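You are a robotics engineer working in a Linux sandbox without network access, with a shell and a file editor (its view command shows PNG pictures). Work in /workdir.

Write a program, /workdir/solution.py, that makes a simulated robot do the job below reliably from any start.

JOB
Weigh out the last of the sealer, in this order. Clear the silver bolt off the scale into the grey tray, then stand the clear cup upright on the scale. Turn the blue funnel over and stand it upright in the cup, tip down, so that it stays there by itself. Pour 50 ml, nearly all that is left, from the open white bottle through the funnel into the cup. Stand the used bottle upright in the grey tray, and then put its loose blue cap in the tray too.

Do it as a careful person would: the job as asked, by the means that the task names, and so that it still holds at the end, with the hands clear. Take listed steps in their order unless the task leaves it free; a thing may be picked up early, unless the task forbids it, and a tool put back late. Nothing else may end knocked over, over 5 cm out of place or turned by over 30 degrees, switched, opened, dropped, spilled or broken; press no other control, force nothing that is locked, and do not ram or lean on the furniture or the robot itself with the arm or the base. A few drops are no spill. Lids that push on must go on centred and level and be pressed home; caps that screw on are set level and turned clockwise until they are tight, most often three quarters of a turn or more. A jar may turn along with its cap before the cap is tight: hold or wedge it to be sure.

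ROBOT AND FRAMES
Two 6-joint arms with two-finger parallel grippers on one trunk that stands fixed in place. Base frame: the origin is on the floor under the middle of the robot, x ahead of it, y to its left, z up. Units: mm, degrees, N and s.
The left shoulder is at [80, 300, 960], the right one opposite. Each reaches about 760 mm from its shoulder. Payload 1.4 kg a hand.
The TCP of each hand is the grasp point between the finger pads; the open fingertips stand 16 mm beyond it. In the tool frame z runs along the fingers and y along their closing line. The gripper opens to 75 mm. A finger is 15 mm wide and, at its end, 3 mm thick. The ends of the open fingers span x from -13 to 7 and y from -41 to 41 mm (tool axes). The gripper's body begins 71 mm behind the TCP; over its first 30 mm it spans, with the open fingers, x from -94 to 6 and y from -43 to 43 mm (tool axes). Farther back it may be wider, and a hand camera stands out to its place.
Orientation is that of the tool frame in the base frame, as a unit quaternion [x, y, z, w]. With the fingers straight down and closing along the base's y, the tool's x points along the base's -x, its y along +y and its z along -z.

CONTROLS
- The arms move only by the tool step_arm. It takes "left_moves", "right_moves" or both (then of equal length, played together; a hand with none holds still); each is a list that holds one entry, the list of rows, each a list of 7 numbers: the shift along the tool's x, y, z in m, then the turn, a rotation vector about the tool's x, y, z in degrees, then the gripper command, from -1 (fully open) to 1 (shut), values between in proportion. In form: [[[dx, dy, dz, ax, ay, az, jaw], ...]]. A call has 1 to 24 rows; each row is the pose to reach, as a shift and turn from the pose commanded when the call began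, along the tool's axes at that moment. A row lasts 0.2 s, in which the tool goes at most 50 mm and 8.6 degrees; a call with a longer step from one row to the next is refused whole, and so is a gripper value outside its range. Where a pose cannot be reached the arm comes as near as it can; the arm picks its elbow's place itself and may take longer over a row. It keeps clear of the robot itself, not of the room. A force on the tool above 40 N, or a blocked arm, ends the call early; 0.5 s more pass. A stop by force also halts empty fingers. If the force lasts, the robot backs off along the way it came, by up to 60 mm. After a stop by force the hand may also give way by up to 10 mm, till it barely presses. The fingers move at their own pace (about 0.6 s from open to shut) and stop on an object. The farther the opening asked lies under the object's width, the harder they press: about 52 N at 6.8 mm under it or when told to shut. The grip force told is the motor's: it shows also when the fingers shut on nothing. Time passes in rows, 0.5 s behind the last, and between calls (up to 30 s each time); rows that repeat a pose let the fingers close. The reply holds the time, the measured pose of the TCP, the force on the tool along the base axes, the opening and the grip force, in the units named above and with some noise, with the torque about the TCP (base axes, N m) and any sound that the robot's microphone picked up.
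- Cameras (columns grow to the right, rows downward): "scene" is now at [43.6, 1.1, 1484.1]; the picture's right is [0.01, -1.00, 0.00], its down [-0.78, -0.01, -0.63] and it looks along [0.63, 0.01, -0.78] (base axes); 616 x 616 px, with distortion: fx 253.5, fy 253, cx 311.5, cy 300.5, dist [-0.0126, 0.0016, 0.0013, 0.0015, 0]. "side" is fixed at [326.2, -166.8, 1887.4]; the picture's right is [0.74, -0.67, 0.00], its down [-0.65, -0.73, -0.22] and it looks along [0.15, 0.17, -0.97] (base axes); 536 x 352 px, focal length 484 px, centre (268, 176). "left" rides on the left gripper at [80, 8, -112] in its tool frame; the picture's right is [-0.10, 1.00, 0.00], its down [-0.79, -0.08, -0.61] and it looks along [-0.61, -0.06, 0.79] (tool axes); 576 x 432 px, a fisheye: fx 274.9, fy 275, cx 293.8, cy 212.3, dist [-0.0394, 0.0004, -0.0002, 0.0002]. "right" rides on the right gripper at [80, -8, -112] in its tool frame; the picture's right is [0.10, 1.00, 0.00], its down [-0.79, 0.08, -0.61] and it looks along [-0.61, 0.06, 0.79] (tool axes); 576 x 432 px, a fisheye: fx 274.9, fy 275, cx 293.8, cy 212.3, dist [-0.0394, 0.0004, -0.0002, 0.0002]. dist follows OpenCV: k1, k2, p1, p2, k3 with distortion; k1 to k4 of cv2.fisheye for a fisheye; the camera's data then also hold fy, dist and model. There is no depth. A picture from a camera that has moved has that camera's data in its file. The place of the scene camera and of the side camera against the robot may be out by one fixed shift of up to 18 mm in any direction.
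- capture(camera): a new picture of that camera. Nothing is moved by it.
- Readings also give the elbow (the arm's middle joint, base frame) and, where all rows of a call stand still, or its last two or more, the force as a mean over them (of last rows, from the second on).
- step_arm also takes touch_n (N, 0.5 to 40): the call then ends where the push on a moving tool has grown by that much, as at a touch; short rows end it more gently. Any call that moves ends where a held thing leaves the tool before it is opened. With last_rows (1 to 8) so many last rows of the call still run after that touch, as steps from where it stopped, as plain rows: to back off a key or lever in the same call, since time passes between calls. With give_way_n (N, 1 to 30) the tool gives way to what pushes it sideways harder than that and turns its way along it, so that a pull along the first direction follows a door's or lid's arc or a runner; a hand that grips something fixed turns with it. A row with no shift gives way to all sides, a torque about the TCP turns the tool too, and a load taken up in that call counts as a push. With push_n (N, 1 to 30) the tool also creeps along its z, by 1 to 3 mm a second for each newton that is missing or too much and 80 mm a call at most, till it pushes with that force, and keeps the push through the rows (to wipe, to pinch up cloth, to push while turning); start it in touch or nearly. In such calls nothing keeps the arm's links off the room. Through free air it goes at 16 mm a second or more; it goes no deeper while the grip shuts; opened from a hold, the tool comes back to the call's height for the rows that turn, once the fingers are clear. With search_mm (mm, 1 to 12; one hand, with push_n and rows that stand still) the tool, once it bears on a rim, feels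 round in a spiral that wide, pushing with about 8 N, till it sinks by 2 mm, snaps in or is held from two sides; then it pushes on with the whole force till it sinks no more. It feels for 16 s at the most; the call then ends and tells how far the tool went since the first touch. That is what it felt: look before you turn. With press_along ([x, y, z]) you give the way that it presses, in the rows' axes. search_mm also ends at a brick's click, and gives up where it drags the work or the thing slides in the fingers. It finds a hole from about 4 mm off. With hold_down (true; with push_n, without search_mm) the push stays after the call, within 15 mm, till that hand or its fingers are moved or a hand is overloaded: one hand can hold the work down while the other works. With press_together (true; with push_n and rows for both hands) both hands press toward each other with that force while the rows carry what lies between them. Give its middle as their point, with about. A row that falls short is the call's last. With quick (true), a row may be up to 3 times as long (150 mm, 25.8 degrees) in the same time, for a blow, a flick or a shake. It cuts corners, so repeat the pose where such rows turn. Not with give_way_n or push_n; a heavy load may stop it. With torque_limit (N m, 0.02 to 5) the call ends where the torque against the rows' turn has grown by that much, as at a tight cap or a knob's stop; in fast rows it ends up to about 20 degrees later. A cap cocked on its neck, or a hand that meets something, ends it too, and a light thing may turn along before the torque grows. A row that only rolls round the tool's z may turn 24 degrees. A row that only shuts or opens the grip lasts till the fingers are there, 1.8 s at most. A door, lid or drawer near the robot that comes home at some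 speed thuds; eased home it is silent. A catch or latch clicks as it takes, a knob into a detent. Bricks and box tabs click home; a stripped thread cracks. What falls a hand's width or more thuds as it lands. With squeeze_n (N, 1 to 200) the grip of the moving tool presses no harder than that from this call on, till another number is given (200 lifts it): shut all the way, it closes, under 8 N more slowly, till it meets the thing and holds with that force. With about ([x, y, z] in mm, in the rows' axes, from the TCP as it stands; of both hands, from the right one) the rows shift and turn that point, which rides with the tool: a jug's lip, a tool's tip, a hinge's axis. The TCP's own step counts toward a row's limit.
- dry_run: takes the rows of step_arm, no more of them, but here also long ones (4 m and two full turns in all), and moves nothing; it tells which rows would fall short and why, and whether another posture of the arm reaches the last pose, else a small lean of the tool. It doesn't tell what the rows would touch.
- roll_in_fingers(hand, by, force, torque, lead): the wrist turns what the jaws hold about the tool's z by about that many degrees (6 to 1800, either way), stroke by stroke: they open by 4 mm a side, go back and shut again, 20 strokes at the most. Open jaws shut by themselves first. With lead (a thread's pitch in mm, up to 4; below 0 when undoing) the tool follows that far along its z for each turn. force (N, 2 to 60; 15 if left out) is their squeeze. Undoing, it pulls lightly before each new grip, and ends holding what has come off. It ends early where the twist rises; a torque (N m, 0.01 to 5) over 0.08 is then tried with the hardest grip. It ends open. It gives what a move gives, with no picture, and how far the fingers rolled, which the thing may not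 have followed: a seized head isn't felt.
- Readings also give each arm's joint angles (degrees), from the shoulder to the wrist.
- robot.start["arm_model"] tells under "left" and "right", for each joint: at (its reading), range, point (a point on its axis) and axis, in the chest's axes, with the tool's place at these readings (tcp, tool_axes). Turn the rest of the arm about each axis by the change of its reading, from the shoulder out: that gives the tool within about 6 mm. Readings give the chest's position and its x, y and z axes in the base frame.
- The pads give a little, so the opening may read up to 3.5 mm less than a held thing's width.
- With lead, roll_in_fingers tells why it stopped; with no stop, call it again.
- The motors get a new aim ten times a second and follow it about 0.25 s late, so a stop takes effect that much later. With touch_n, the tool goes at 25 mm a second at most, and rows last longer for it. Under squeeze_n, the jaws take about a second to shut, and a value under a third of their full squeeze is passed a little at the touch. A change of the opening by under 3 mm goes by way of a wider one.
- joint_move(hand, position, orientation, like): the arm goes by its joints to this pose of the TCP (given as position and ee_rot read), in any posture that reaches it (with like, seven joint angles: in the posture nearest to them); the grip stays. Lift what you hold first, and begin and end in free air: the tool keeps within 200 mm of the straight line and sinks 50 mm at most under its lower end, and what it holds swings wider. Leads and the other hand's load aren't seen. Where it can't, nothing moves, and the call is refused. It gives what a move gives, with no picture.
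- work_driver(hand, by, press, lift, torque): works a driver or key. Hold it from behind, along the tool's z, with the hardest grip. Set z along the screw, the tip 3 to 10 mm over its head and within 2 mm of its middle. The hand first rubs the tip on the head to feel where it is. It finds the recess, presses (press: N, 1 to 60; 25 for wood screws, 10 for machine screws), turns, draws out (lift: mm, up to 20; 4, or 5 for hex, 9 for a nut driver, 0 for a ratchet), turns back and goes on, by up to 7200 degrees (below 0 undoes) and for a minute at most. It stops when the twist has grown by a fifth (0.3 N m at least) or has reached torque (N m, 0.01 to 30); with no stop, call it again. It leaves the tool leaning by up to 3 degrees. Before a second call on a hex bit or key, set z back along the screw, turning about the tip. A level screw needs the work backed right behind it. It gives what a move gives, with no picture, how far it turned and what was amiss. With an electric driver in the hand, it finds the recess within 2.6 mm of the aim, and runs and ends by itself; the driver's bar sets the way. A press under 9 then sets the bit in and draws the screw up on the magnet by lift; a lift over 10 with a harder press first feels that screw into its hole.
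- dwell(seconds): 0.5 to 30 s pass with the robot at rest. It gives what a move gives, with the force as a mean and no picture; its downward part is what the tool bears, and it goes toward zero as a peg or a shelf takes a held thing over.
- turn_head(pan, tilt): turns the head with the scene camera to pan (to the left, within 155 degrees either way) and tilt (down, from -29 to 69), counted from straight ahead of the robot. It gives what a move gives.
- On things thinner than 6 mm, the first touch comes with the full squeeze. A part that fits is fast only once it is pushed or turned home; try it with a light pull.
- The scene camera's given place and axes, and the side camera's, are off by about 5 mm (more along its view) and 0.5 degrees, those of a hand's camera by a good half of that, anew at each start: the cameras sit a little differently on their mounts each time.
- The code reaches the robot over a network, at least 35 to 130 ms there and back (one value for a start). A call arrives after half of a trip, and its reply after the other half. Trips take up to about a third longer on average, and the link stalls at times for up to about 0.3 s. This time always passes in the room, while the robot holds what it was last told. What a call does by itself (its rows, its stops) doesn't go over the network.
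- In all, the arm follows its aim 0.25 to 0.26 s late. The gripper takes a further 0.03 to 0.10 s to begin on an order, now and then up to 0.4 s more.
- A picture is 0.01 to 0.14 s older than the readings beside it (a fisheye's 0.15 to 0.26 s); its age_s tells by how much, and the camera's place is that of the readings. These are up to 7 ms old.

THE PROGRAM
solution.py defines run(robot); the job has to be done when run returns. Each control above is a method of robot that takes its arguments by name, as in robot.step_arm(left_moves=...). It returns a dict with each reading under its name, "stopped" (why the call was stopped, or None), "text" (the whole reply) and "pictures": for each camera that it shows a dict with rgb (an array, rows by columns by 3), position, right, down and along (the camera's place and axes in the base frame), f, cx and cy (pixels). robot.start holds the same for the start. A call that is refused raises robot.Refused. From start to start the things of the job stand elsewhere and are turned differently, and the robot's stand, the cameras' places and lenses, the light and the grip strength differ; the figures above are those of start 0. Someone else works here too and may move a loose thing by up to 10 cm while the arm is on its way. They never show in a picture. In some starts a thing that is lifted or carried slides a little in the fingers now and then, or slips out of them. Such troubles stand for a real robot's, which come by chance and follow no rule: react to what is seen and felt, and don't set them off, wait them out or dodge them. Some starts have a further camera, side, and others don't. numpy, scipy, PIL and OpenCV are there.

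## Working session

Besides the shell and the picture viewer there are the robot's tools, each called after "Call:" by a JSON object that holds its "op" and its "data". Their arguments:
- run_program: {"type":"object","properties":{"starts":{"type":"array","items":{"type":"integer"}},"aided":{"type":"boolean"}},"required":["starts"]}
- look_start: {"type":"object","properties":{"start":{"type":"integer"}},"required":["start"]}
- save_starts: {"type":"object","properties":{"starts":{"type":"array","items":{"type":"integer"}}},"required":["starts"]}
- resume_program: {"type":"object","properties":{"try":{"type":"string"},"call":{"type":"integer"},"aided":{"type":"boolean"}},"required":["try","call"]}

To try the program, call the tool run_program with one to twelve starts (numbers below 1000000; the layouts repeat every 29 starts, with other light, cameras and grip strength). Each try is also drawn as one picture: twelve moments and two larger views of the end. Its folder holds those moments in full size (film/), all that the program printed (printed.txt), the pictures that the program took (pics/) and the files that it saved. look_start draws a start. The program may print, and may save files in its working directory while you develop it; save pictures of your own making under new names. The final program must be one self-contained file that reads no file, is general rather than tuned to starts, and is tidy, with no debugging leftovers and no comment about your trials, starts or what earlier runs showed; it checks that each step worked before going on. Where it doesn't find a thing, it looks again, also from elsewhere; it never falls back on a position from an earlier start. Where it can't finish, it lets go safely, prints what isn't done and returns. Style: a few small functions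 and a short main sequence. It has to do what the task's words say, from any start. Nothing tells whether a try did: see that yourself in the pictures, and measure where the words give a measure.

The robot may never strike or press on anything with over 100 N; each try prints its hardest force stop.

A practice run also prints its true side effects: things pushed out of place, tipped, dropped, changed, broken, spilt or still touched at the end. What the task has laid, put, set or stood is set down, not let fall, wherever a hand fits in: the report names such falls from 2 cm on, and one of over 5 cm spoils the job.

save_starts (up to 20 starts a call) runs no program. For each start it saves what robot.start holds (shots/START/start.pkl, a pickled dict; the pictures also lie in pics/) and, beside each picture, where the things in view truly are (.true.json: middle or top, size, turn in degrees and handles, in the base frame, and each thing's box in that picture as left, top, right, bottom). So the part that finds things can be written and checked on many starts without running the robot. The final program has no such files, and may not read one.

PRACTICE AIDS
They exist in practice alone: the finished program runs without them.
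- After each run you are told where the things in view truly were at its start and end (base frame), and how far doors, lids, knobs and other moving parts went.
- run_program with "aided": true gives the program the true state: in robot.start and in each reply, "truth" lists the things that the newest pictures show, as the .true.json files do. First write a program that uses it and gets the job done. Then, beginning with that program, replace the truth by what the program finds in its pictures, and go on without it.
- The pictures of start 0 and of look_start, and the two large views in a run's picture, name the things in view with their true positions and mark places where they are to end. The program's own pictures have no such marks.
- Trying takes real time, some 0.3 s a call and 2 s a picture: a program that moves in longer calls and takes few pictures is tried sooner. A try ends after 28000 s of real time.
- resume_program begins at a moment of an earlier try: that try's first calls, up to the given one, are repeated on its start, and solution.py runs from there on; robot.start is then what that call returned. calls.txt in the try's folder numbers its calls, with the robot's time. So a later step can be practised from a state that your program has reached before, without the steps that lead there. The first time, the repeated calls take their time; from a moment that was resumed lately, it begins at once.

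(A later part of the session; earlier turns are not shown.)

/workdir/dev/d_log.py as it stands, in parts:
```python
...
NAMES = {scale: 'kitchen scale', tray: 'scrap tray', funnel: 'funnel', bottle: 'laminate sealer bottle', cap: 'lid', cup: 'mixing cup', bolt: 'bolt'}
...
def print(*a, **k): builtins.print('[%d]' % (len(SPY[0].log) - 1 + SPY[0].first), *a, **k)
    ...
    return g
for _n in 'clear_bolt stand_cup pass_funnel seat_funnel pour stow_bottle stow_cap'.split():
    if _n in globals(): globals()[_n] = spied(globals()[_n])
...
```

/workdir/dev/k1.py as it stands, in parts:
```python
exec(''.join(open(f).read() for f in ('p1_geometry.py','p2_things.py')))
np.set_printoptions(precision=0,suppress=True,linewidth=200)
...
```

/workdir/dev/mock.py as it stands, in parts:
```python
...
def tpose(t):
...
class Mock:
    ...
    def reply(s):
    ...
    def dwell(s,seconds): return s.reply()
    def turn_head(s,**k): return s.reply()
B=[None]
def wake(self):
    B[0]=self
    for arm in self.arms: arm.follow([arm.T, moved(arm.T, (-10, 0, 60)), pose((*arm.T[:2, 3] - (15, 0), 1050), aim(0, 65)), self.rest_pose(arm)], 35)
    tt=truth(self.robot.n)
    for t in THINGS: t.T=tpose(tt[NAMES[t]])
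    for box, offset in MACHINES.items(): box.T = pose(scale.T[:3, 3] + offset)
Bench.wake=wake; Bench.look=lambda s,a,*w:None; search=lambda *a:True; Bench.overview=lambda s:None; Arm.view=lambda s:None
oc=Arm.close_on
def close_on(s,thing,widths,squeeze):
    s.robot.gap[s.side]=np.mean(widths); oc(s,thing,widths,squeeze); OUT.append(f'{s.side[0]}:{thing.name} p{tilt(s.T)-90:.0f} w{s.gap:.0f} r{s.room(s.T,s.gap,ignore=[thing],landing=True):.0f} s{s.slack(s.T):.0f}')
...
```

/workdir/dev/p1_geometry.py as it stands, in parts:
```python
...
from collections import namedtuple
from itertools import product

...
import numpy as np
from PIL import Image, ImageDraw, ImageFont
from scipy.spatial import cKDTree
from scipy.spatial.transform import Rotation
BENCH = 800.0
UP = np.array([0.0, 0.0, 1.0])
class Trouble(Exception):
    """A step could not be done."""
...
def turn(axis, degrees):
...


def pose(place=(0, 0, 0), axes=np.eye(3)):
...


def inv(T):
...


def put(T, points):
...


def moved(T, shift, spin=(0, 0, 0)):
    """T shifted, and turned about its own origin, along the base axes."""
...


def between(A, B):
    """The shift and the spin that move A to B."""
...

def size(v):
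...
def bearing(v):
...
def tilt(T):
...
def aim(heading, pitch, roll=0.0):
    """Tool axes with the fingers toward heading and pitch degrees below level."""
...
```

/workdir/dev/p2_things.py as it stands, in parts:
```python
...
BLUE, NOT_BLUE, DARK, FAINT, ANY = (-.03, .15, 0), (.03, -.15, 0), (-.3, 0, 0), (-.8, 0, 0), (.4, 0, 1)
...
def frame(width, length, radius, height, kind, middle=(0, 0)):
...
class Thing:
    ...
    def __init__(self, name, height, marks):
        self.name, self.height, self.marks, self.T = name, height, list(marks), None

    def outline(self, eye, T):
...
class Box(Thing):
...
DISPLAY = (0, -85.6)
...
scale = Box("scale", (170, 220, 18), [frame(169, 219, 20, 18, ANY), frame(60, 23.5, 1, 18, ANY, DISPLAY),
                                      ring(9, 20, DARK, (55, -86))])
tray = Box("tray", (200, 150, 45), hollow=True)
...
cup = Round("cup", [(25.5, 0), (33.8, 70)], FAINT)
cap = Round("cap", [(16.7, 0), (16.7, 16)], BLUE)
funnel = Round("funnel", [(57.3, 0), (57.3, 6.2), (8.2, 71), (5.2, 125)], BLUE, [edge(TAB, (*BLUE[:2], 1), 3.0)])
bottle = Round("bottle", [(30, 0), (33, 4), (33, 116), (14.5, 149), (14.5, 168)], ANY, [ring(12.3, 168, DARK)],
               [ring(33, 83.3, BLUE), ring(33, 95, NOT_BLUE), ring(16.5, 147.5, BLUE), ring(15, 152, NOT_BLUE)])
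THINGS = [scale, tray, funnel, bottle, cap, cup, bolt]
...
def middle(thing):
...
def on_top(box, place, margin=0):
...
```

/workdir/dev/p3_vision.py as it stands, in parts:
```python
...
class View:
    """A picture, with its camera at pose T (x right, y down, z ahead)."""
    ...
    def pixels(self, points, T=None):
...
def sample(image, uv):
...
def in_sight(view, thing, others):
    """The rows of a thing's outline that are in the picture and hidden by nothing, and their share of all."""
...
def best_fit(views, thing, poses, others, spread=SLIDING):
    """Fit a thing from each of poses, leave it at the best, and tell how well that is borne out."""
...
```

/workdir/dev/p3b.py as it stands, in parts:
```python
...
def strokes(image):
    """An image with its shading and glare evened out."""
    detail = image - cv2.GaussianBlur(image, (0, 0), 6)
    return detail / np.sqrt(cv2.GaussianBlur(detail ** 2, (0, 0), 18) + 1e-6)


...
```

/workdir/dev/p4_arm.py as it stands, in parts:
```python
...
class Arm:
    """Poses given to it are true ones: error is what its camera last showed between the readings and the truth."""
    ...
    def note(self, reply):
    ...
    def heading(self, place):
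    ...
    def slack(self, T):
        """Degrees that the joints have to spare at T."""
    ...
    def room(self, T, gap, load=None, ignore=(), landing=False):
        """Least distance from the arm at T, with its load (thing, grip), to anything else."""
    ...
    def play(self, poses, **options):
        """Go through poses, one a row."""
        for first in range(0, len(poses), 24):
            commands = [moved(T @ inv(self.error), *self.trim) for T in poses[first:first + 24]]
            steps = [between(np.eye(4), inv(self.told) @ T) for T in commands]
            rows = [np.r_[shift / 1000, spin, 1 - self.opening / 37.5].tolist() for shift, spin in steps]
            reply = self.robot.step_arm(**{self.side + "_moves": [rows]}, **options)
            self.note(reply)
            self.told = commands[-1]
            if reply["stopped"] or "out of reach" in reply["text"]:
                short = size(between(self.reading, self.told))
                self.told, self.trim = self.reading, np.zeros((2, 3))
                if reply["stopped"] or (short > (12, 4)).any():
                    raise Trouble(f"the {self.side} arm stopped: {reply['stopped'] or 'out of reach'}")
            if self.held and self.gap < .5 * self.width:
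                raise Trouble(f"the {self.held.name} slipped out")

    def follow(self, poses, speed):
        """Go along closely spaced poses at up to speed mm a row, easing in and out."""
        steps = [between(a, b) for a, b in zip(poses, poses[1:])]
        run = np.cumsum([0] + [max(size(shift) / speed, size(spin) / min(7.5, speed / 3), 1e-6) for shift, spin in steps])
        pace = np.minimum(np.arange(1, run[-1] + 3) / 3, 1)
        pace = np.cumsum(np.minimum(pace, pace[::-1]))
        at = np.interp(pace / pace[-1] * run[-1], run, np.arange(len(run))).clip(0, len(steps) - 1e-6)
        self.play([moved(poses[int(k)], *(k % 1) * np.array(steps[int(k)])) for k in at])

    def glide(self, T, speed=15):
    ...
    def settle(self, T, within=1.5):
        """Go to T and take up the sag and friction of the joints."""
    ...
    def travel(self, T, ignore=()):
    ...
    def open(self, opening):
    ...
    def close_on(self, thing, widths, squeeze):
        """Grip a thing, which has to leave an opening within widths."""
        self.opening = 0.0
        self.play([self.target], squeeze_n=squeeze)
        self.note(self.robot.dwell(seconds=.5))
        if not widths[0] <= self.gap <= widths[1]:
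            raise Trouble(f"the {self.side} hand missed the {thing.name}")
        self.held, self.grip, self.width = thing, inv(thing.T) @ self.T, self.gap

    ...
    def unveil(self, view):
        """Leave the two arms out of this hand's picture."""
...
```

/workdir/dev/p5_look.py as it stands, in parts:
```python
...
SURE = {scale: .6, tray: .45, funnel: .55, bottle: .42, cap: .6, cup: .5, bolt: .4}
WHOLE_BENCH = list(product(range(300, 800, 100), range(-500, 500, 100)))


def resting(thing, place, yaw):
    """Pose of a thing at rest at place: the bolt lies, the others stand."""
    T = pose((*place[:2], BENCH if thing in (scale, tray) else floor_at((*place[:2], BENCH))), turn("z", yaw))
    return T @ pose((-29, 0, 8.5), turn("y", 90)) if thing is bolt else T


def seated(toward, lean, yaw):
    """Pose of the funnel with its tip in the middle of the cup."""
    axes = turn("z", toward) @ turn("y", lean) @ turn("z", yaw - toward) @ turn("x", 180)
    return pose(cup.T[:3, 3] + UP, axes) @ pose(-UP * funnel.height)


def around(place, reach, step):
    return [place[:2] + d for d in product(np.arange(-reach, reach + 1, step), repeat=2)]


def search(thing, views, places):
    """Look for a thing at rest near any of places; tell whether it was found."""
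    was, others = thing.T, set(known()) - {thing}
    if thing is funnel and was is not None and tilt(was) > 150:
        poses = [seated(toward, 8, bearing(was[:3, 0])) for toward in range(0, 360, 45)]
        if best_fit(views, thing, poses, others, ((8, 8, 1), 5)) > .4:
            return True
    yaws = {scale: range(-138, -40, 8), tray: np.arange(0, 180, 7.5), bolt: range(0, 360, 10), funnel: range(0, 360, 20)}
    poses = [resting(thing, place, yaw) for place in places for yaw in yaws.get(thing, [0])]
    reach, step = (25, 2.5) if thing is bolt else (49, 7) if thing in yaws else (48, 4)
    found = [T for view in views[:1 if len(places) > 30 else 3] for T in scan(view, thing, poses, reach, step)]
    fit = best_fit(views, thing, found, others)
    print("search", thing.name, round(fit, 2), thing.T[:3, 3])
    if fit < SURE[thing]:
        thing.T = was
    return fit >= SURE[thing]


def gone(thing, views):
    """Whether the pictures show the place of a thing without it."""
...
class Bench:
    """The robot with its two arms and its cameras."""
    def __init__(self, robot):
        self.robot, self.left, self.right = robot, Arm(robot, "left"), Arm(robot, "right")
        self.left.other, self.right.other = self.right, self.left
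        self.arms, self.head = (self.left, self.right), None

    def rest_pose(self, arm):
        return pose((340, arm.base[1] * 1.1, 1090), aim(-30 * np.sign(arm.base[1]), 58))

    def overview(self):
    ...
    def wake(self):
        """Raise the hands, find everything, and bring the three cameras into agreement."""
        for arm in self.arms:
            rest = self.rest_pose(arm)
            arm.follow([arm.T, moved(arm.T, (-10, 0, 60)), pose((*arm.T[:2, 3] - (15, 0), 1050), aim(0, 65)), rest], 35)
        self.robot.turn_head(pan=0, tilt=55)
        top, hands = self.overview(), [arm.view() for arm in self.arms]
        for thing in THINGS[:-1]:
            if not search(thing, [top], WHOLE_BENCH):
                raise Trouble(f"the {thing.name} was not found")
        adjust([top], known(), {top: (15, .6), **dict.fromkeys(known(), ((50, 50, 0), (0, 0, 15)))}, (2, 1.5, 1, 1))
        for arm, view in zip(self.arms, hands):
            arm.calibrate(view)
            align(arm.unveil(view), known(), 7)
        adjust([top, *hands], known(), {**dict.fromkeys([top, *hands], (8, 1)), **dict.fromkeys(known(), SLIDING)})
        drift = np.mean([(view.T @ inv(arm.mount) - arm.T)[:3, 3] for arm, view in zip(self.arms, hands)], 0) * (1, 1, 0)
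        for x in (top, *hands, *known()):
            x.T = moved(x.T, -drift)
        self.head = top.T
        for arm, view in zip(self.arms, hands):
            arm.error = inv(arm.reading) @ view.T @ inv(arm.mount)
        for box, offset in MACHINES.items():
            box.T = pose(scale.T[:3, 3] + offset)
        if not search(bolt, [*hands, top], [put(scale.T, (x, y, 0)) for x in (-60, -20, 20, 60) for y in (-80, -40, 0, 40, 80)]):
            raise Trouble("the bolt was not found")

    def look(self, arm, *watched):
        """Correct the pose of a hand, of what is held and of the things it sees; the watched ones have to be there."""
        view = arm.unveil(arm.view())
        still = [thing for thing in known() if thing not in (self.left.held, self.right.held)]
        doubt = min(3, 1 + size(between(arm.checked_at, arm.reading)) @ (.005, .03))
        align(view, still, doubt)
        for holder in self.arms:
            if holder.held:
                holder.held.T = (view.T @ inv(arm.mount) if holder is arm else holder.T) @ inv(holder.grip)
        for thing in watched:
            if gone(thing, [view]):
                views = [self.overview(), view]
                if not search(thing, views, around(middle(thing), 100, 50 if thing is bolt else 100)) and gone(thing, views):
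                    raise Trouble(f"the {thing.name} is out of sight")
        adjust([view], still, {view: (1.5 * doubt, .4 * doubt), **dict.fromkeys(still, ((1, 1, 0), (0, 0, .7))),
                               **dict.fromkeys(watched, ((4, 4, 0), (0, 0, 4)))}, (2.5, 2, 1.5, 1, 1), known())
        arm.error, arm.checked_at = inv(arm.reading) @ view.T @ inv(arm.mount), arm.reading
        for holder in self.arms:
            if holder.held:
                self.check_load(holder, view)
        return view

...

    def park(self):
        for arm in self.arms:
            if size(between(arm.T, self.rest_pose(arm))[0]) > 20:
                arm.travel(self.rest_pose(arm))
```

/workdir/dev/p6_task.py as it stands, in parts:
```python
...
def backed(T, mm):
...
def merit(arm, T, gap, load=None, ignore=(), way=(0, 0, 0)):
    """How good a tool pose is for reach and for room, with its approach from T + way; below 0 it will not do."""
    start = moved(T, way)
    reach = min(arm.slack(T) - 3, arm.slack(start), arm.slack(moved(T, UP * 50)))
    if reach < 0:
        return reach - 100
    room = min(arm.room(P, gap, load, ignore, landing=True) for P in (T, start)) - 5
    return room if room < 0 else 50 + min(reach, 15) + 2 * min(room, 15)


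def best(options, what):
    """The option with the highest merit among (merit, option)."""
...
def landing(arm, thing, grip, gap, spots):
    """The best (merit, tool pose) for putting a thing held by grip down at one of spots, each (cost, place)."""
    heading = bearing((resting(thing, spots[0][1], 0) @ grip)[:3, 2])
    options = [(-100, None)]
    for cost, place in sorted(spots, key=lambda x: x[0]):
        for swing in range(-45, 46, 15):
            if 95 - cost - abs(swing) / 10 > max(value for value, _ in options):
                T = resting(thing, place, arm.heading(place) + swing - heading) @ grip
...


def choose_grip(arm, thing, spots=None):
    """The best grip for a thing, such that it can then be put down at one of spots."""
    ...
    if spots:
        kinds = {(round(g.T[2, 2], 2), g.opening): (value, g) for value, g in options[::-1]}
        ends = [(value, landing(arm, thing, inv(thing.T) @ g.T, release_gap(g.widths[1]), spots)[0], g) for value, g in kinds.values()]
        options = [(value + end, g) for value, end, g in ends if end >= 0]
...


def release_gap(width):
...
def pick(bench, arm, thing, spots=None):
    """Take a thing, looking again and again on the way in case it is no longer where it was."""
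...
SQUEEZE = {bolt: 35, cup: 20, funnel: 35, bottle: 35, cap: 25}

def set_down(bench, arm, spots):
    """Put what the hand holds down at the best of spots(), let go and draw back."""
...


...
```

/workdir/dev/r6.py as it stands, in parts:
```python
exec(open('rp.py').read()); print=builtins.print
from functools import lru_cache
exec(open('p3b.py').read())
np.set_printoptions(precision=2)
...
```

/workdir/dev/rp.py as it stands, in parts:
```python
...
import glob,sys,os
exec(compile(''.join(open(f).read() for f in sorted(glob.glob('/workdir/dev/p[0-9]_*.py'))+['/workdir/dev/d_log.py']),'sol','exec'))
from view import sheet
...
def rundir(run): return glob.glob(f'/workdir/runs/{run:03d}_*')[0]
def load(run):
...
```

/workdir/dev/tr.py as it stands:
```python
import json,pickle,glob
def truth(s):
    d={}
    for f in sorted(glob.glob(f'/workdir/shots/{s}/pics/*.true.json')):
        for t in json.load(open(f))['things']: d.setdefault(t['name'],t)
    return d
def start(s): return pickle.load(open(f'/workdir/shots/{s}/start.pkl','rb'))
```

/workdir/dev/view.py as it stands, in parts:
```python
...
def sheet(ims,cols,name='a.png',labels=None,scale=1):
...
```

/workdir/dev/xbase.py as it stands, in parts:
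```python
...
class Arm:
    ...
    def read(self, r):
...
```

View /workdir/dev/a.png

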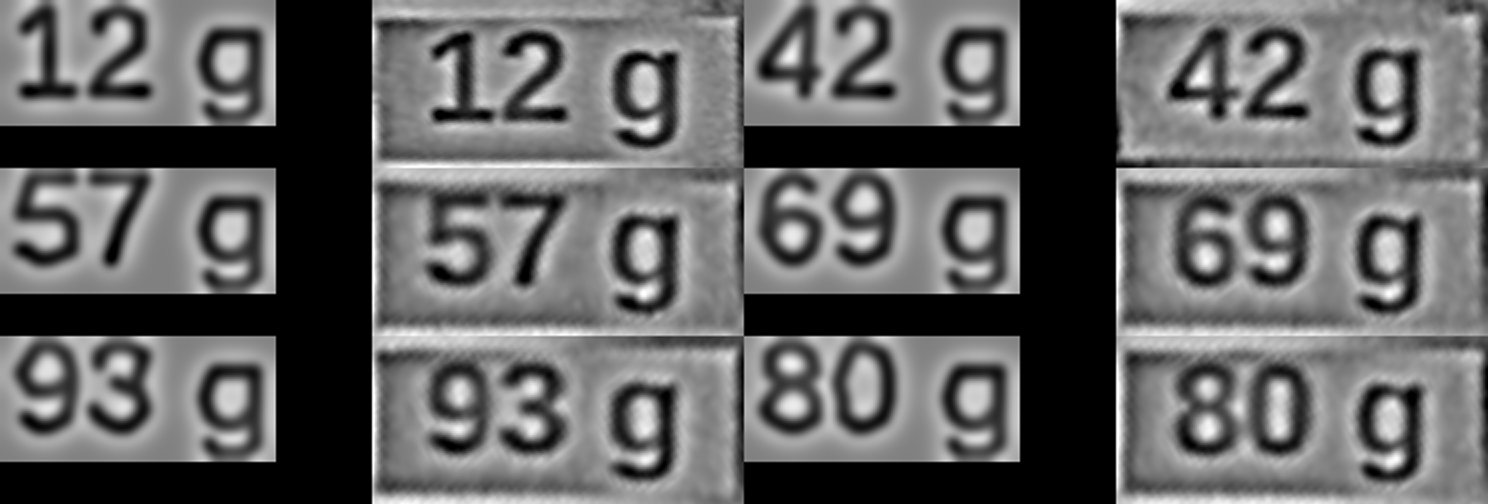

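```bash
cd /workdir/dev; rm p3b.py; cat >> p3_vision.py <<'E'


# The digits and the g of the scale's display, each as one stroke through points xy of a 10 by 10 grid.
SIGNS = ["40 11 13 05 28 39 59 88 96 93 81 50 30", "10 90 50 59 49 17", "17 18 49 59 88 87 85 22 00 90",
         "17 18 39 69 98 74 45 84 92 81 60 40 11 02", "70 89 79 03 02 92", "99 29 05 35 75 94 91 50 30 11 01",
         "88 69 49 28 17 03 21 40 60 81 93 94 65 35 13", "09 99 54 30",
         "45 16 18 39 69 88 96 55 24 02 11 40 60 91 93 84 55", "11 30 50 81 94 96 88 69 39 28 06 15 24 64 85",
         "11 20 70 91 93 99 59 29 18 06 14 33 63 95"]


def strokes(image):
    """An image with its shading and glare evened out."""
    detail = image - cv2.GaussianBlur(image, (0, 0), 6)
    return detail / np.sqrt(cv2.GaussianBlur(detail ** 2, (0, 0), 18) + 1e-6)


@lru_cache(None)
def display_image(grams, blur):
    """What the display shows for a weight, at 3 pixels to the mm."""
    digits = [(int(digit), 12.1 * k, 0) for k, digit in enumerate(str(grams))]
    image = np.zeros((252, 144 * len(digits) + 264), np.float32)
    for sign, x, y in digits + [(10, 12.1 * len(digits) + 6.4, -4.2)]:
        stroke = np.array([list(point) for point in SIGNS[sign].split()], float) * (.94, 1.49) + (x, y)
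        stroke = (stroke - (6.05 * len(digits) + 7.4, 4.6)) * (.93 if grams > 99 else 1)
        cv2.polylines(image, [(stroke * (12, -12) + (image.shape[1] / 2, 126)).round().astype(np.int32)], False, -1, 28)
    return strokes(cv2.GaussianBlur(cv2.resize(image, None, None, .25, .25, cv2.INTER_AREA), (0, 0), blur))


def read_display(view, weights):
    """Which of weights the scale shows in a picture, or None where that is not legible."""
    y, x = np.mgrid[14:-14:-1 / 3, -31:31:1 / 3]
    uv = view.pixels(put(scale.T, np.dstack([x, y, 0 * x]) + (*DISPLAY, scale.height)))
    patch = strokes(cv2.remap(view.tones[..., 0], uv.astype(np.float32), None, cv2.INTER_CUBIC))
    fits = sorted((max(cv2.matchTemplate(patch, display_image(grams, blur), cv2.TM_CCOEFF_NORMED).max()
                       for blur in (2.2, 3.2, 4.5)), grams) for grams in weights)
    print("read", fits[-1][1], round(float(fits[-1][0]), 3), fits[-2][1], round(float(fits[-2][0]), 3), sample(view.open, uv)[12:-12, 25:-25].mean())
    clear = sample(view.open, uv)[12:-12, 25:-25].all() and fits[-1][0] > max(.72, fits[-2][0] + .006)
    return fits[-1][1] if clear else None
E
python3 - <<'E'
s=open('p1_geometry.py').read()
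s=s.replace("from PIL import Image, ImageDraw, ImageFont\n","").replace("from itertools","from functools import lru_cache\nfrom itertools")
open('p1_geometry.py','w').write(s)

s=open('p2_things.py').read()
s=s.replace('''        self.name, self.height, self.marks, self.T = name, height, list(marks), None
''','''        self.name, self.height, self.marks = name, height, list(marks)
        self.T, self.lost = None, True
''')
open('p2_things.py','w').write(s)

s=open('p4_arm.py').read()
a=s.index('''            if reply["stopped"] or "out of reach"'''); b=s.index("    def follow(")
s=s[:a]+'''            short = (size(between(self.reading, self.told)) > (12, 4)).any()
            if reply["stopped"] or "out of reach" in reply["text"]:
                self.told, self.trim = self.reading, np.zeros((2, 3))
                if reply["stopped"] or short:
                    raise Trouble(f"the {self.side} arm stopped: {reply['stopped'] or 'out of reach'}")
            self.check_grip()

    def check_grip(self):
        if self.held and self.gap < .5 * self.width:
            thing, self.held = self.held, None
            thing.T, thing.lost = resting(thing, middle(thing), 0), True
            raise Trouble(f"the {thing.name} slipped out of the {self.side} hand")

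'''+s[b:]
s=s.replace('''        self.note(self.robot.dwell(seconds=.5))
        view = View(''','''        self.note(self.robot.dwell(seconds=.5))
        self.check_grip()
        view = View(''')
open('p4_arm.py','w').write(s)

s=open('p5_look.py').read()
a=s.index("def resting("); b=s.index("def seated(")
r=s[a:b]; s=s[:a]+s[b:]
open('p2_things.py','a').write("\n\n"+r.rstrip()+"\n")
s=s.replace('''WHOLE_BENCH = list(product(range(300, 800, 100), range(-500, 500, 100)))
''','''WHOLE_BENCH = list(product(range(300, 800, 100), range(-500, 500, 100)))
# Where an empty hand waits and looks on from: ahead, to its own side, height, and its turn toward the middle.
LOOKOUTS = [(340, 330, 1090, 30), (420, 210, 1100, 20), (330, 400, 1060, 55)]
''')
s=s.replace('''    def rest_pose(self, arm):
        return pose((340, arm.base[1] * 1.1, 1090), aim(-30 * np.sign(arm.base[1]), 58))
''','''    def rest_pose(self, arm, lookout=LOOKOUTS[0]):
        (x, y, z, inward), side = lookout, np.sign(arm.base[1])
        return pose((x, y * side, z), aim(-inward * side, 58))
''')
s=s.replace('''        if best_fit(views, thing, poses, others, ((8, 8, 1), 5)) > .4:
            return True
''','''        if best_fit(views, thing, poses, others, ((8, 8, 1), 5)) > .4:
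            thing.lost = False
            return True
''').replace('''    if fit < SURE[thing]:
        thing.T = was
    return fit >= SURE[thing]
''','''    if fit < SURE[thing]:
        thing.T = was
        return False
    thing.lost = False
    return True
''')
s=s.replace('''        self.robot.turn_head(pan=0, tilt=55)
        top, hands = self.overview(), [arm.view() for arm in self.arms]
        for thing in THINGS[:-1]:
            if not search(thing, [top], WHOLE_BENCH):
                raise Trouble(f"the {thing.name} was not found")
''','''        for pan, nod in ((0, 55), (20, 45), (-20, 62)):
            self.robot.turn_head(pan=pan, tilt=nod)
            top = self.overview()
            if search(scale, [top], WHOLE_BENCH):
                break
        else:
            raise Trouble("the scale was not found")
        for thing in (tray, funnel, bottle, cap, cup):
            search(thing, [top], WHOLE_BENCH)
        hands = [arm.view() for arm in self.arms]
''').replace('''        if not search(bolt, [*hands, top], [put(scale.T, (x, y, 0)) for x in (-60, -20, 20, 60) for y in (-80, -40, 0, 40, 80)]):
            raise Trouble("the bolt was not found")
''','''        search(bolt, [*hands, top], whereabouts(bolt))

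    def survey(self):
        """Take the empty hands out of the way and look for what is not where it was, from more places if need be."""
        loose = [thing for thing in THINGS if not self.holder(thing)]
        for lookout in LOOKOUTS:
            self.park(lookout)
            views = [self.overview()]
            if any(thing.lost or gone(thing, views) for thing in loose):
                views += [self.look(arm) for arm in self.arms]
                for thing in loose:
                    if (thing.lost or gone(thing, views)) and not search(thing, views, whereabouts(thing)) and thing.lost:
                        search(thing, views, WHOLE_BENCH)
            if not any(thing.lost for thing in loose):
                return
        raise Trouble("not found: " + ", ".join(thing.name for thing in loose if thing.lost))

    def holder(self, thing):
        return next((arm for arm in self.arms if arm.held is thing), None)
''')
s=s.replace('''def around(place, reach, step):
    return [place[:2] + d for d in product(np.arange(-reach, reach + 1, step), repeat=2)]
''','''def whereabouts(thing):
    """Places to look for a thing: around where it last was, else on the scale for the bolt and all over for the rest."""
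    if thing.T is None:
        return [put(scale.T, (x, y, 0)) for x in (-50, 0, 50) for y in (-75, -25, 25, 75)] if thing is bolt else WHOLE_BENCH
    return [middle(thing)[:2] + d for d in product(range(-100, 101, 50 if thing is bolt else 100), repeat=2)]
''')
s=s.replace('''                if not search(thing, views, around(middle(thing), 100, 50 if thing is bolt else 100)) and gone(thing, views):
                    raise''','''                if not search(thing, views, whereabouts(thing)):
                    thing.lost = True
                    raise''')
s=s.replace('''if thing not in (self.left.held, self.right.held)]''','''if not (thing.lost or self.holder(thing))]''')
s=s.replace('''    def park(self):
        for arm in self.arms:
            if size(between(arm.T, self.rest_pose(arm))[0]) > 20:
                arm.travel(self.rest_pose(arm))
''','''    def park(self, lookout=LOOKOUTS[0]):
        for arm in self.arms:
            if not arm.held and size(between(arm.T, self.rest_pose(arm, lookout))[0]) > 25:
                arm.travel(self.rest_pose(arm, lookout))
''')
open('p5_look.py','w').write(s)

s=open('p6_task.py').read()
s=s.replace("50 + min(reach, 15) + 2 * min(room, 15)","200 + min(reach, 15) + 3 * min(room, 8) + min(room, 18) / 3")
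s=s.replace('''        for swing in range(-45, 46, 15):
            if 95 - cost''','''        for swing in range(-60, 61, 15):
            if 245 - cost''')
a=s.index("def set_down(")
s=s[:a]+'''def set_down(bench, arm, spots, *watched):
    """Put what the hand holds down at the best of its spots, let go, draw back and see that it is there."""
    thing = arm.held
    for looks in range(4):
        T = best([landing(arm, thing, arm.grip, release_gap(arm.gap), spots(arm, thing))], f"to put the {thing.name} down")
        above = moved(T, UP * 60)
        if looks and (size(between(arm.T, above)) < (15, 10)).all():
            break
        arm.travel(above)
        bench.look(arm, *watched)
    arm.glide(above)
    arm.settle(moved(T, UP * 10), 2)
    arm.glide(moved(T, -UP), 5)
    arm.open(release_gap(arm.gap))
    thing.T = resting(thing, middle(thing), bearing(thing.T[:3, 2 if thing is bolt else 0]))
    arm.glide(backed(arm.target, 55))
    arm.glide(moved(arm.target, UP * 40))
    bench.look(arm, thing)


def tray_spots(arm, thing):
    """Places in the tray: one end is for the bottle, and the corners at the other end are for the bolt and the cap."""
    end, side = np.sign(np.diag(tray.T[:2, :2].T @ turn("z", arm.heading(middle(tray)))[:2, :2] @ [[.3, -1], [-1, -.3]]))
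    wish = {bottle: (52, 26), bolt: (-65, -45), cap: (-65, 26)}[thing]
    return [(size(np.subtract((x, y), wish) / (1.5, 2.5)), put(tray.T, (x * end, y * side, 0)))
            for x in range(-65, 66, 13) for y in range(-39, 40, 13)]


def pan_spots(arm, thing):
    return [(0, put(scale.T, (12, 4, 0)))]


def bench_spots(arm, thing):
    """Places on the bare bench, the better the nearer they are to the front of the scale."""
    places = [np.array([x, y, BENCH]) for x in range(340, 580, 40) for y in range(-280, 281, 40)]
    return [(size(place - put(scale.T, (0, -170, 0))) / 4, place) for place in places
            if not (on_top(scale, place, -60) or on_top(tray, place, -60))]


def take(bench, arm, thing, spots=None):
    """Get a thing into a hand; where that cannot reach it, it is first put within reach."""
    if not bench.holder(thing) and not can_move(arm, thing, spots):
        helper = arm if can_move(arm, thing, bench_spots) else arm.other
        relay = pan_spots if thing is bolt and on_top(scale, middle(bolt)) else bench_spots
        pick(bench, helper, thing, relay)
        set_down(bench, helper, relay)
        bench.park()
    if not bench.holder(thing):
        pick(bench, arm, thing, spots)
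    return bench.holder(thing)


def can_move(arm, thing, spots):
    try:
        return bool(choose_grip(arm, thing, spots))
    except Trouble:
        return False


# ---------------------------------------------------------------- the steps of the job

def stow(bench, thing):
    set_down(bench, take(bench, bench.right, thing, tray_spots), tray_spots, tray)


def clear_bolt(bench):
    stow(bench, bolt)


def stow_bottle(bench):
    stow(bench, bottle)


def stow_cap(bench):
    stow(bench, cap)


def stand_cup(bench):
    set_down(bench, take(bench, bench.left, cup, pan_spots), pan_spots, scale)


PINCH = pose((53, 0, 11), turn("y", -37) @ turn("z", -90) @ turn("y", -38))


def pass_funnel(bench):
    """The left hand, holding the spout, turns the funnel's mouth to the right hand, which pinches the rim."""
    left, right = bench.arms
    offers = [pose((470, 90, 990), aim(-105, -170, spin)) @ pose(-UP * 50) @ left.grip for spin in range(0, 360, 10)]
    left.travel(max(offers, key=left.slack))
    bench.look(left)
    pinch = max((pose(axes=turn("z", a)) @ PINCH for a in range(40, 321, 10)), key=lambda P: right.slack(funnel.T @ P))
    right.opening = 36
    right.travel(backed(funnel.T @ pinch, 60))
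    for standoff in (40, 0):
        bench.look(right)
        right.settle(backed(funnel.T @ pinch, standoff), 2)
    right.close_on(funnel, (2, 12), SQUEEZE[funnel])
    left.open(45)
    left.glide(backed(left.target, 60))
    bench.look(right)
    bench.park()


def seat_funnel(bench):
    """Stand the funnel's tip in the middle of the cup and let its cone lean on the cup's rim, toward its tab."""
    arm = bench.right
    tools = {yaw: seated(yaw, 7, yaw) @ arm.grip for yaw in range(0, 360, 10)}
    yaw = best([(merit(arm, T, 30, ignore=[funnel], way=UP * 85) + arm.slack(T) / 10, yaw) for yaw, T in tools.items()],
               "to put the funnel in the cup")
    arm.travel(moved(tools[yaw], UP * 95))
    for height in (80, 7):
        bench.look(arm, cup)
        arm.settle(moved(seated(yaw, 7, yaw) @ arm.grip, UP * height), 2.5)
    bench.look(arm, cup)
    arm.settle(moved(seated(yaw, 7, yaw) @ arm.grip, UP * 5), 1)
    arm.glide(moved(arm.target, -UP * 5), 3)
    arm.open(22)
    arm.glide(backed(arm.target, 50), 8)
    funnel.lost = True
    search(funnel, [bench.look(arm)], [middle(cup)])


def stand_funnel(bench):
    if take(bench, bench.left, funnel) is bench.left:
        pass_funnel(bench)
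    seat_funnel(bench)


def tip(axes, by):
    """A bottle's axes after tipping it further by so many degrees."""
    return Rotation.from_rotvec(turn("z", bearing(axes[:, 2]))[:, 1] * by, degrees=True).as_matrix() @ axes


def pouring(arm, axes, height):
    """Tool pose that holds the bottle with these axes and its mouth this high over the funnel's."""
    return pose(funnel.T[:3, 3] + UP * height, axes) @ pose(-UP * (bottle.height + 8)) @ arm.grip


def plan_pour(arm):
    """The axes of the level bottle, and the least height of its mouth, that leave the arm free to tip it."""
    options = []
    for swing, spin in product(range(50, 151, 10), range(-110, -29, 10)):
        level = aim(arm.heading(middle(funnel)) + swing, 0, spin - bearing(arm.grip[:3, 2]))
        for height in range(45, 100, 10):
            poses = [pouring(arm, tip(level, by), height + lift) for by, lift in ((22, 0), (10, 0), (-2, 0), (-25, 45))]
            reach = min(map(arm.slack, poses))
            if reach > 2 and min(arm.room(T, arm.gap, (bottle, arm.grip)) for T in poses) > 15:
                options.append((100 - height + 2 * min(reach, 10), (level, height)))
                break
    return best(options, "to pour")


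def weigh(bench, weights):
    """Read the scale with the pouring hand's camera or, failing that, from several places with the other hand's."""
    left, right = bench.arms
    grams = read_display(bench.look(right), weights)
    spot = put(scale.T, (*DISPLAY, scale.height))
    lookouts = [pose(spot + shift, aim(heading, 62)) for *shift, heading in ((-30, 150, 60, -40), (-90, 170, 110, -25), (-20, 210, 130, -50))]
    for T in sorted(lookouts, key=lambda T: size(between(left.T, T)[0]) > 25):
        if grams is None and merit(left, T, left.gap) >= 0:
            left.travel(T)
            grams = read_display(bench.look(left), weights)
    if grams is None:
        raise Trouble("the scale's display is not legible")
    return grams


def pour(bench):
    """Tip the bottle step by step, in ever smaller steps, till the scale has gained the dose."""
    arm = take(bench, bench.right, bottle, tray_spots)
    bench.look(arm)
    level, height = plan_pour(arm)
    print("pour", bearing(level[:, 2]) - arm.heading(middle(funnel)), height)
    arm.travel(pouring(arm, tip(level, -25), height + 45))
    bench.look(arm, cup, funnel)
    arm.settle(pouring(arm, tip(level, -4), height), 3)
    try:
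        for _ in range(25):
            grams = weigh(bench, range(130))
            bench.tare = grams if bench.tare is None else bench.tare
            bench.poured = grams - bench.tare
            if bench.poured >= DOSE - 1 or tilt(bottle.T) > 122:
                break
            by = np.clip((DOSE - bench.poured) / 7, .7, 3)
            arm.glide(pouring(arm, tip((arm.target @ inv(arm.grip))[:3, :3], by), height))
            bench.robot.dwell(seconds=1.5)
    finally:
        arm.follow([arm.target, pouring(arm, tip(level, -2), height), pouring(arm, tip(level, -25), height + 45)], 15)
    print("poured", bench.poured)


DOSE = 50


def to_do(bench):
    """The steps that are not done, in their order, going by what was last seen."""
    def rests(thing, box):
        return not (thing.lost or box.lost or bench.holder(thing)) and on_top(box, middle(thing))

    steps = [("clear the bolt into the tray", clear_bolt, rests(bolt, tray)),
             ("stand the cup on the scale", stand_cup, rests(cup, scale) and tilt(cup.T) < 10),
             ("stand the funnel in the cup", stand_funnel, rests(funnel, scale) and tilt(funnel.T) > 160),
             (f"pour {DOSE} ml", pour, bench.poured >= DOSE - 2),
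             ("stand the bottle in the tray", stow_bottle, rests(bottle, tray) and tilt(bottle.T) < 10),
             ("put the cap in the tray", stow_cap, rests(cap, tray))]
    return [(words, step) for words, step, done in steps if not done]


def attempt(bench, step):
    """Do a step; after a mishap, free the empty hands and lift both clear. Tell whether it went through."""
    try:
        step(bench)
        return True
    except (Trouble, bench.robot.Refused) as trouble:
        print("Trouble:", trouble)
    for arm in bench.arms:
        for move in (arm.view, arm.draw_back):
            with suppress(Trouble, bench.robot.Refused):
                move()
    return False


def let_go(bench):
    for arm in bench.arms:
        if arm.held:
            set_down(bench, arm, bench_spots)
    bench.park()


def run(robot):
    bench = Bench(robot)
    if any(attempt(bench, Bench.wake) for _ in range(2)):
        for _ in range(16):
            if not (to_do(bench) and attempt(bench, Bench.survey) or attempt(bench, Bench.survey)) or not to_do(bench):
                break
            attempt(bench, to_do(bench)[0][1])
        attempt(bench, let_go)
    for words, _ in to_do(bench):
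        print("Not done:", words)
'''
s=s.replace("release_gap(g.widths[1]), spots)[0]","release_gap(g.widths[1]), spots(arm, thing))[0]")
open('p6_task.py','w').write(s)
s=open('p4_arm.py').read()
s=s.replace('''    def close_on(''','''    def draw_back(self):
        """Lift the hand clear; an empty one first opens and backs off."""
        if not self.held:
            self.open(min(max(self.opening, self.gap + 25), 75))
        if self.T[2, 3] < 1050:
            T = moved(self.T if self.held else backed(self.T, 45), UP * 25)
            self.glide(T, 10)

    def close_on(''')
open('p4_arm.py','w').write(s)
s=open('mock.py').read()
s=s.replace("t.T=tpose(tt[NAMES[t]])","t.T,t.lost=tpose(tt[NAMES[t]]),False").replace("search=lambda *a:True;","search=lambda t,*a:setattr(t,'lost',False); Bench.survey=lambda s:s.park();")
s=s.replace("oc=Arm.close_on","""def read_display(view,w):
    o=[]
    for arm in B[0].arms:
        v=View(arm.robot.start['pictures'][arm.side]); v.T=arm.T@arm.mount; arm.unveil(v)
        d=Box('d',(0,0,0),[frame(48,20,1,18,ANY,DISPLAY)]); d.T=scale.T; e=v.T[:3,3]-put(scale.T,(*DISPLAY,18))
        o.append((in_sight(v,d,[funnel,bottle])[1],size(e),np.degrees(np.arcsin(e[2]/size(e)))))
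    ok=[x for x in o if x[0]>.99 and x[1]<400]
    g=int(42+np.interp(tilt(bottle.T),[94.5,98,101,104,107,116],[0,25,38,47,52,59]))
    if not ok or g>=91: OUT.append('L%.1f/%.0f/%.0f R%.1f/%.0f/%.0f'%(*o[0],*o[1]))
    return g if ok else None
oc=Arm.close_on""")
open('mock.py','w').write(s)
s=open('p1_geometry.py').read()
s=s.replace("from functools","from contextlib import suppress\nfrom functools")
open('p1_geometry.py','w').write(s)
s=open('p5_look.py').read()
s=s.replace("        self.arms, self.head = (self.left, self.right), None\n","        self.arms, self.head = (self.left, self.right), None\n        self.tare, self.poured = None, 0\n")
open('p5_look.py','w').write(s)
s=open('d_log.py').read()
s=s.replace("stand_cup pass_funnel","stand_cup stand_funnel")
open('d_log.py','w').write(s)
E
cat > r7.py <<'E'
exec(open('rp.py').read()); print=builtins.print
st=pickle.load(open(rundir(6)+'/state_seat_funnel.pkl','rb')); G=st['arms'][1]['grip']; G=pose(axes=turn('z',-bearing(G[:3,3])))@G
print(G[:3,3],between(PINCH,G))
E
python3 r7.py
export OMP_NUM_THREADS=1; python3 mock.py "range(0,29,2)" > o1 & python3 mock.py "range(1,29,2)" > o2; wait; sort -n o1 o2 | sed 's/l:cup.*r:bottle/.. r:bottle/'
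```

```text
[50.2  0.  10.8] (array([-2.8,  0. , -0.2]), array([-0.7,  8.5,  0.5]))
Still running in the background as job /tmp/bash_jobs.1000/fa8546ec1276 (pid 2310).
```

```bash
cd /workdir/dev; sort -n o1 o2 | sed 's/l:cup.*r:bottle/.. r:bottle/' | cut -c1-420
```

```text
0 r:bolt p48 w13 r23 s32 -> r13 s29[-39.  13.]; .. r:bottle p26 w64 r31 s26 pour 70 65 L1.0/564/35 R1.0/304/65 poured 49 -> r19 s60[ 52. -26.]; r:cap p65 w32 r21 s62 -> r8 s23[-52. -39.]; 92 609 19s
1 r:bolt p54 w56 r23 s35 -> r14 s43[-39.  26.]; .. r:bottle p30 w64 r40 s18 pour 70 65 L1.0/539/37 R0.9/314/69 L0.8/290/25 R0.9/314/69 L1.0/348/29 R0.9/314/69 poured 49 -> r19 s54[ 52. -26.]; r:cap p70 w32 r22 s59 -> r10 s28[-52. -26.]; 95 612 14s
2 r:bolt p42 w13 r14 s15 -> r12 s47[-52.  26.]; .. r:bottle p30 w64 r40 s22 pour 80 75 L1.0/564/35 R1.0/312/64 poured 49 -> r18 s70[ 52. -26.]; r:cap p65 w32 r21 s62 -> r8 s31[-52. -39.]; 94 621 12s
3 r:bolt p54 w13 r23 s52 -> r14 s73[52. 13.]; .. r:bottle p26 w64 r31 s18 pour 60 55 L1.0/553/36 R1.0/318/72 poured 49 -> r19 s43[-52.  26.]; r:cap p65 w32 r21 s54 -> r20 s64; Trouble: no room or no reach for the right hand to move the cap r:cap p65 w32 r21 s64 -> r20 s64; Trouble: no room or no reach for the right hand to move the cap r:cap p65 w32 r21 s64 -> r20 s64; Trouble: no room or no reach for the right hand 
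4 r:bolt p42 w13 r24 s24 -> r16 s54[-52.  13.]; .. r:bottle p34 w64 r50 s17 pour 70 65 L1.0/485/42 R1.0/313/68 poured 49 -> r18 s44[ 52. -26.]; r:cap p70 w32 r22 s59 -> r9 s60[-52. -39.]; 92 593 21s
6    slack right -1 [ 488. -300.  950.] r:bolt p48 w13 r23 s41 -> r13 s62[-52. -13.]; .. r:bottle p22 w64 r21 s18 pour 60 55 L1.0/539/37 R1.0/310/68 poured 49 -> r19 s53[ 52. -26.]; r:cap p65 w32 r21 s67 -> r20 s64; Trouble: no room or no reach for the right hand to move the cap r:cap p65 w32 r21 s64 -> r20 s64; Trouble: no room or no reach for the right hand to move the cap r:cap p65 w32 r21 s64 -> r20 s64; Trouble:
8 r:bolt p42 w13 r14 s19 -> r13 s64[-39.  13.]; .. r:bottle p22 w64 r21 s25 pour 60 55 L1.0/539/37 R1.0/310/68 poured 49 -> r9 s56[ 13. -26.]; r:cap p50 w32 r22 s55 -> r7 s70[-52. -26.]; 92 603 58s
10 r:bolt p42 w13 r24 s34 -> r15 s44[ 26. -26.]; .. r:bottle p26 w64 r31 s27 pour 70 55 L1.0/539/37 R0.9/316/66 L0.8/291/25 R0.9/316/66 L1.0/348/29 R0.6/322/69 poured 49 -> r25 s27[-39. -13.]; r:cap p70 w32 r22 s59 -> r8 s52[65. 26.]; 95 632 51s
```

```bash
kill -- -$(cat /tmp/bash_jobs.1000/fa8546ec1276/pid); cd /workdir/dev; cat > r8.py <<'E'
exec(open('rp.py').read()); print=builtins.print
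V6=pickle.load(open('views6.pkl','rb')); V7=pickle.load(open('views7.pkl','rb')); ims=[]
BX=[((95,300),(-365,-330),(95,135)),((200,400),(-720,-120),(0,260)),((165,400),(-100,250),(0,140))]
for d in (V6[11],V6[46],V7[144],V6[114]):
    v=View(d[0]); v.T=d[1]; im=cv2.resize(d[0]['rgb'],None,fx=1.5,fy=1.5,interpolation=cv2.INTER_CUBIC)
    for b in BX:
        C=np.array(list(product(*b)))+d[3][:3,3]
        for i in range(8):
            for k in (1,2,4):
                if not i&k:
                    for u in v.pixels(np.linspace(C[i],C[i|k],int(size(C[i]-C[i|k])/10)+1)): cv2.circle(im,tuple((u*1.5).astype(int)),1,(255,0,255),-1)
    ims.append(im[::-1,::-1])
sheet(ims,2)
E
python3 r8.py
```

```text
(no output)
```

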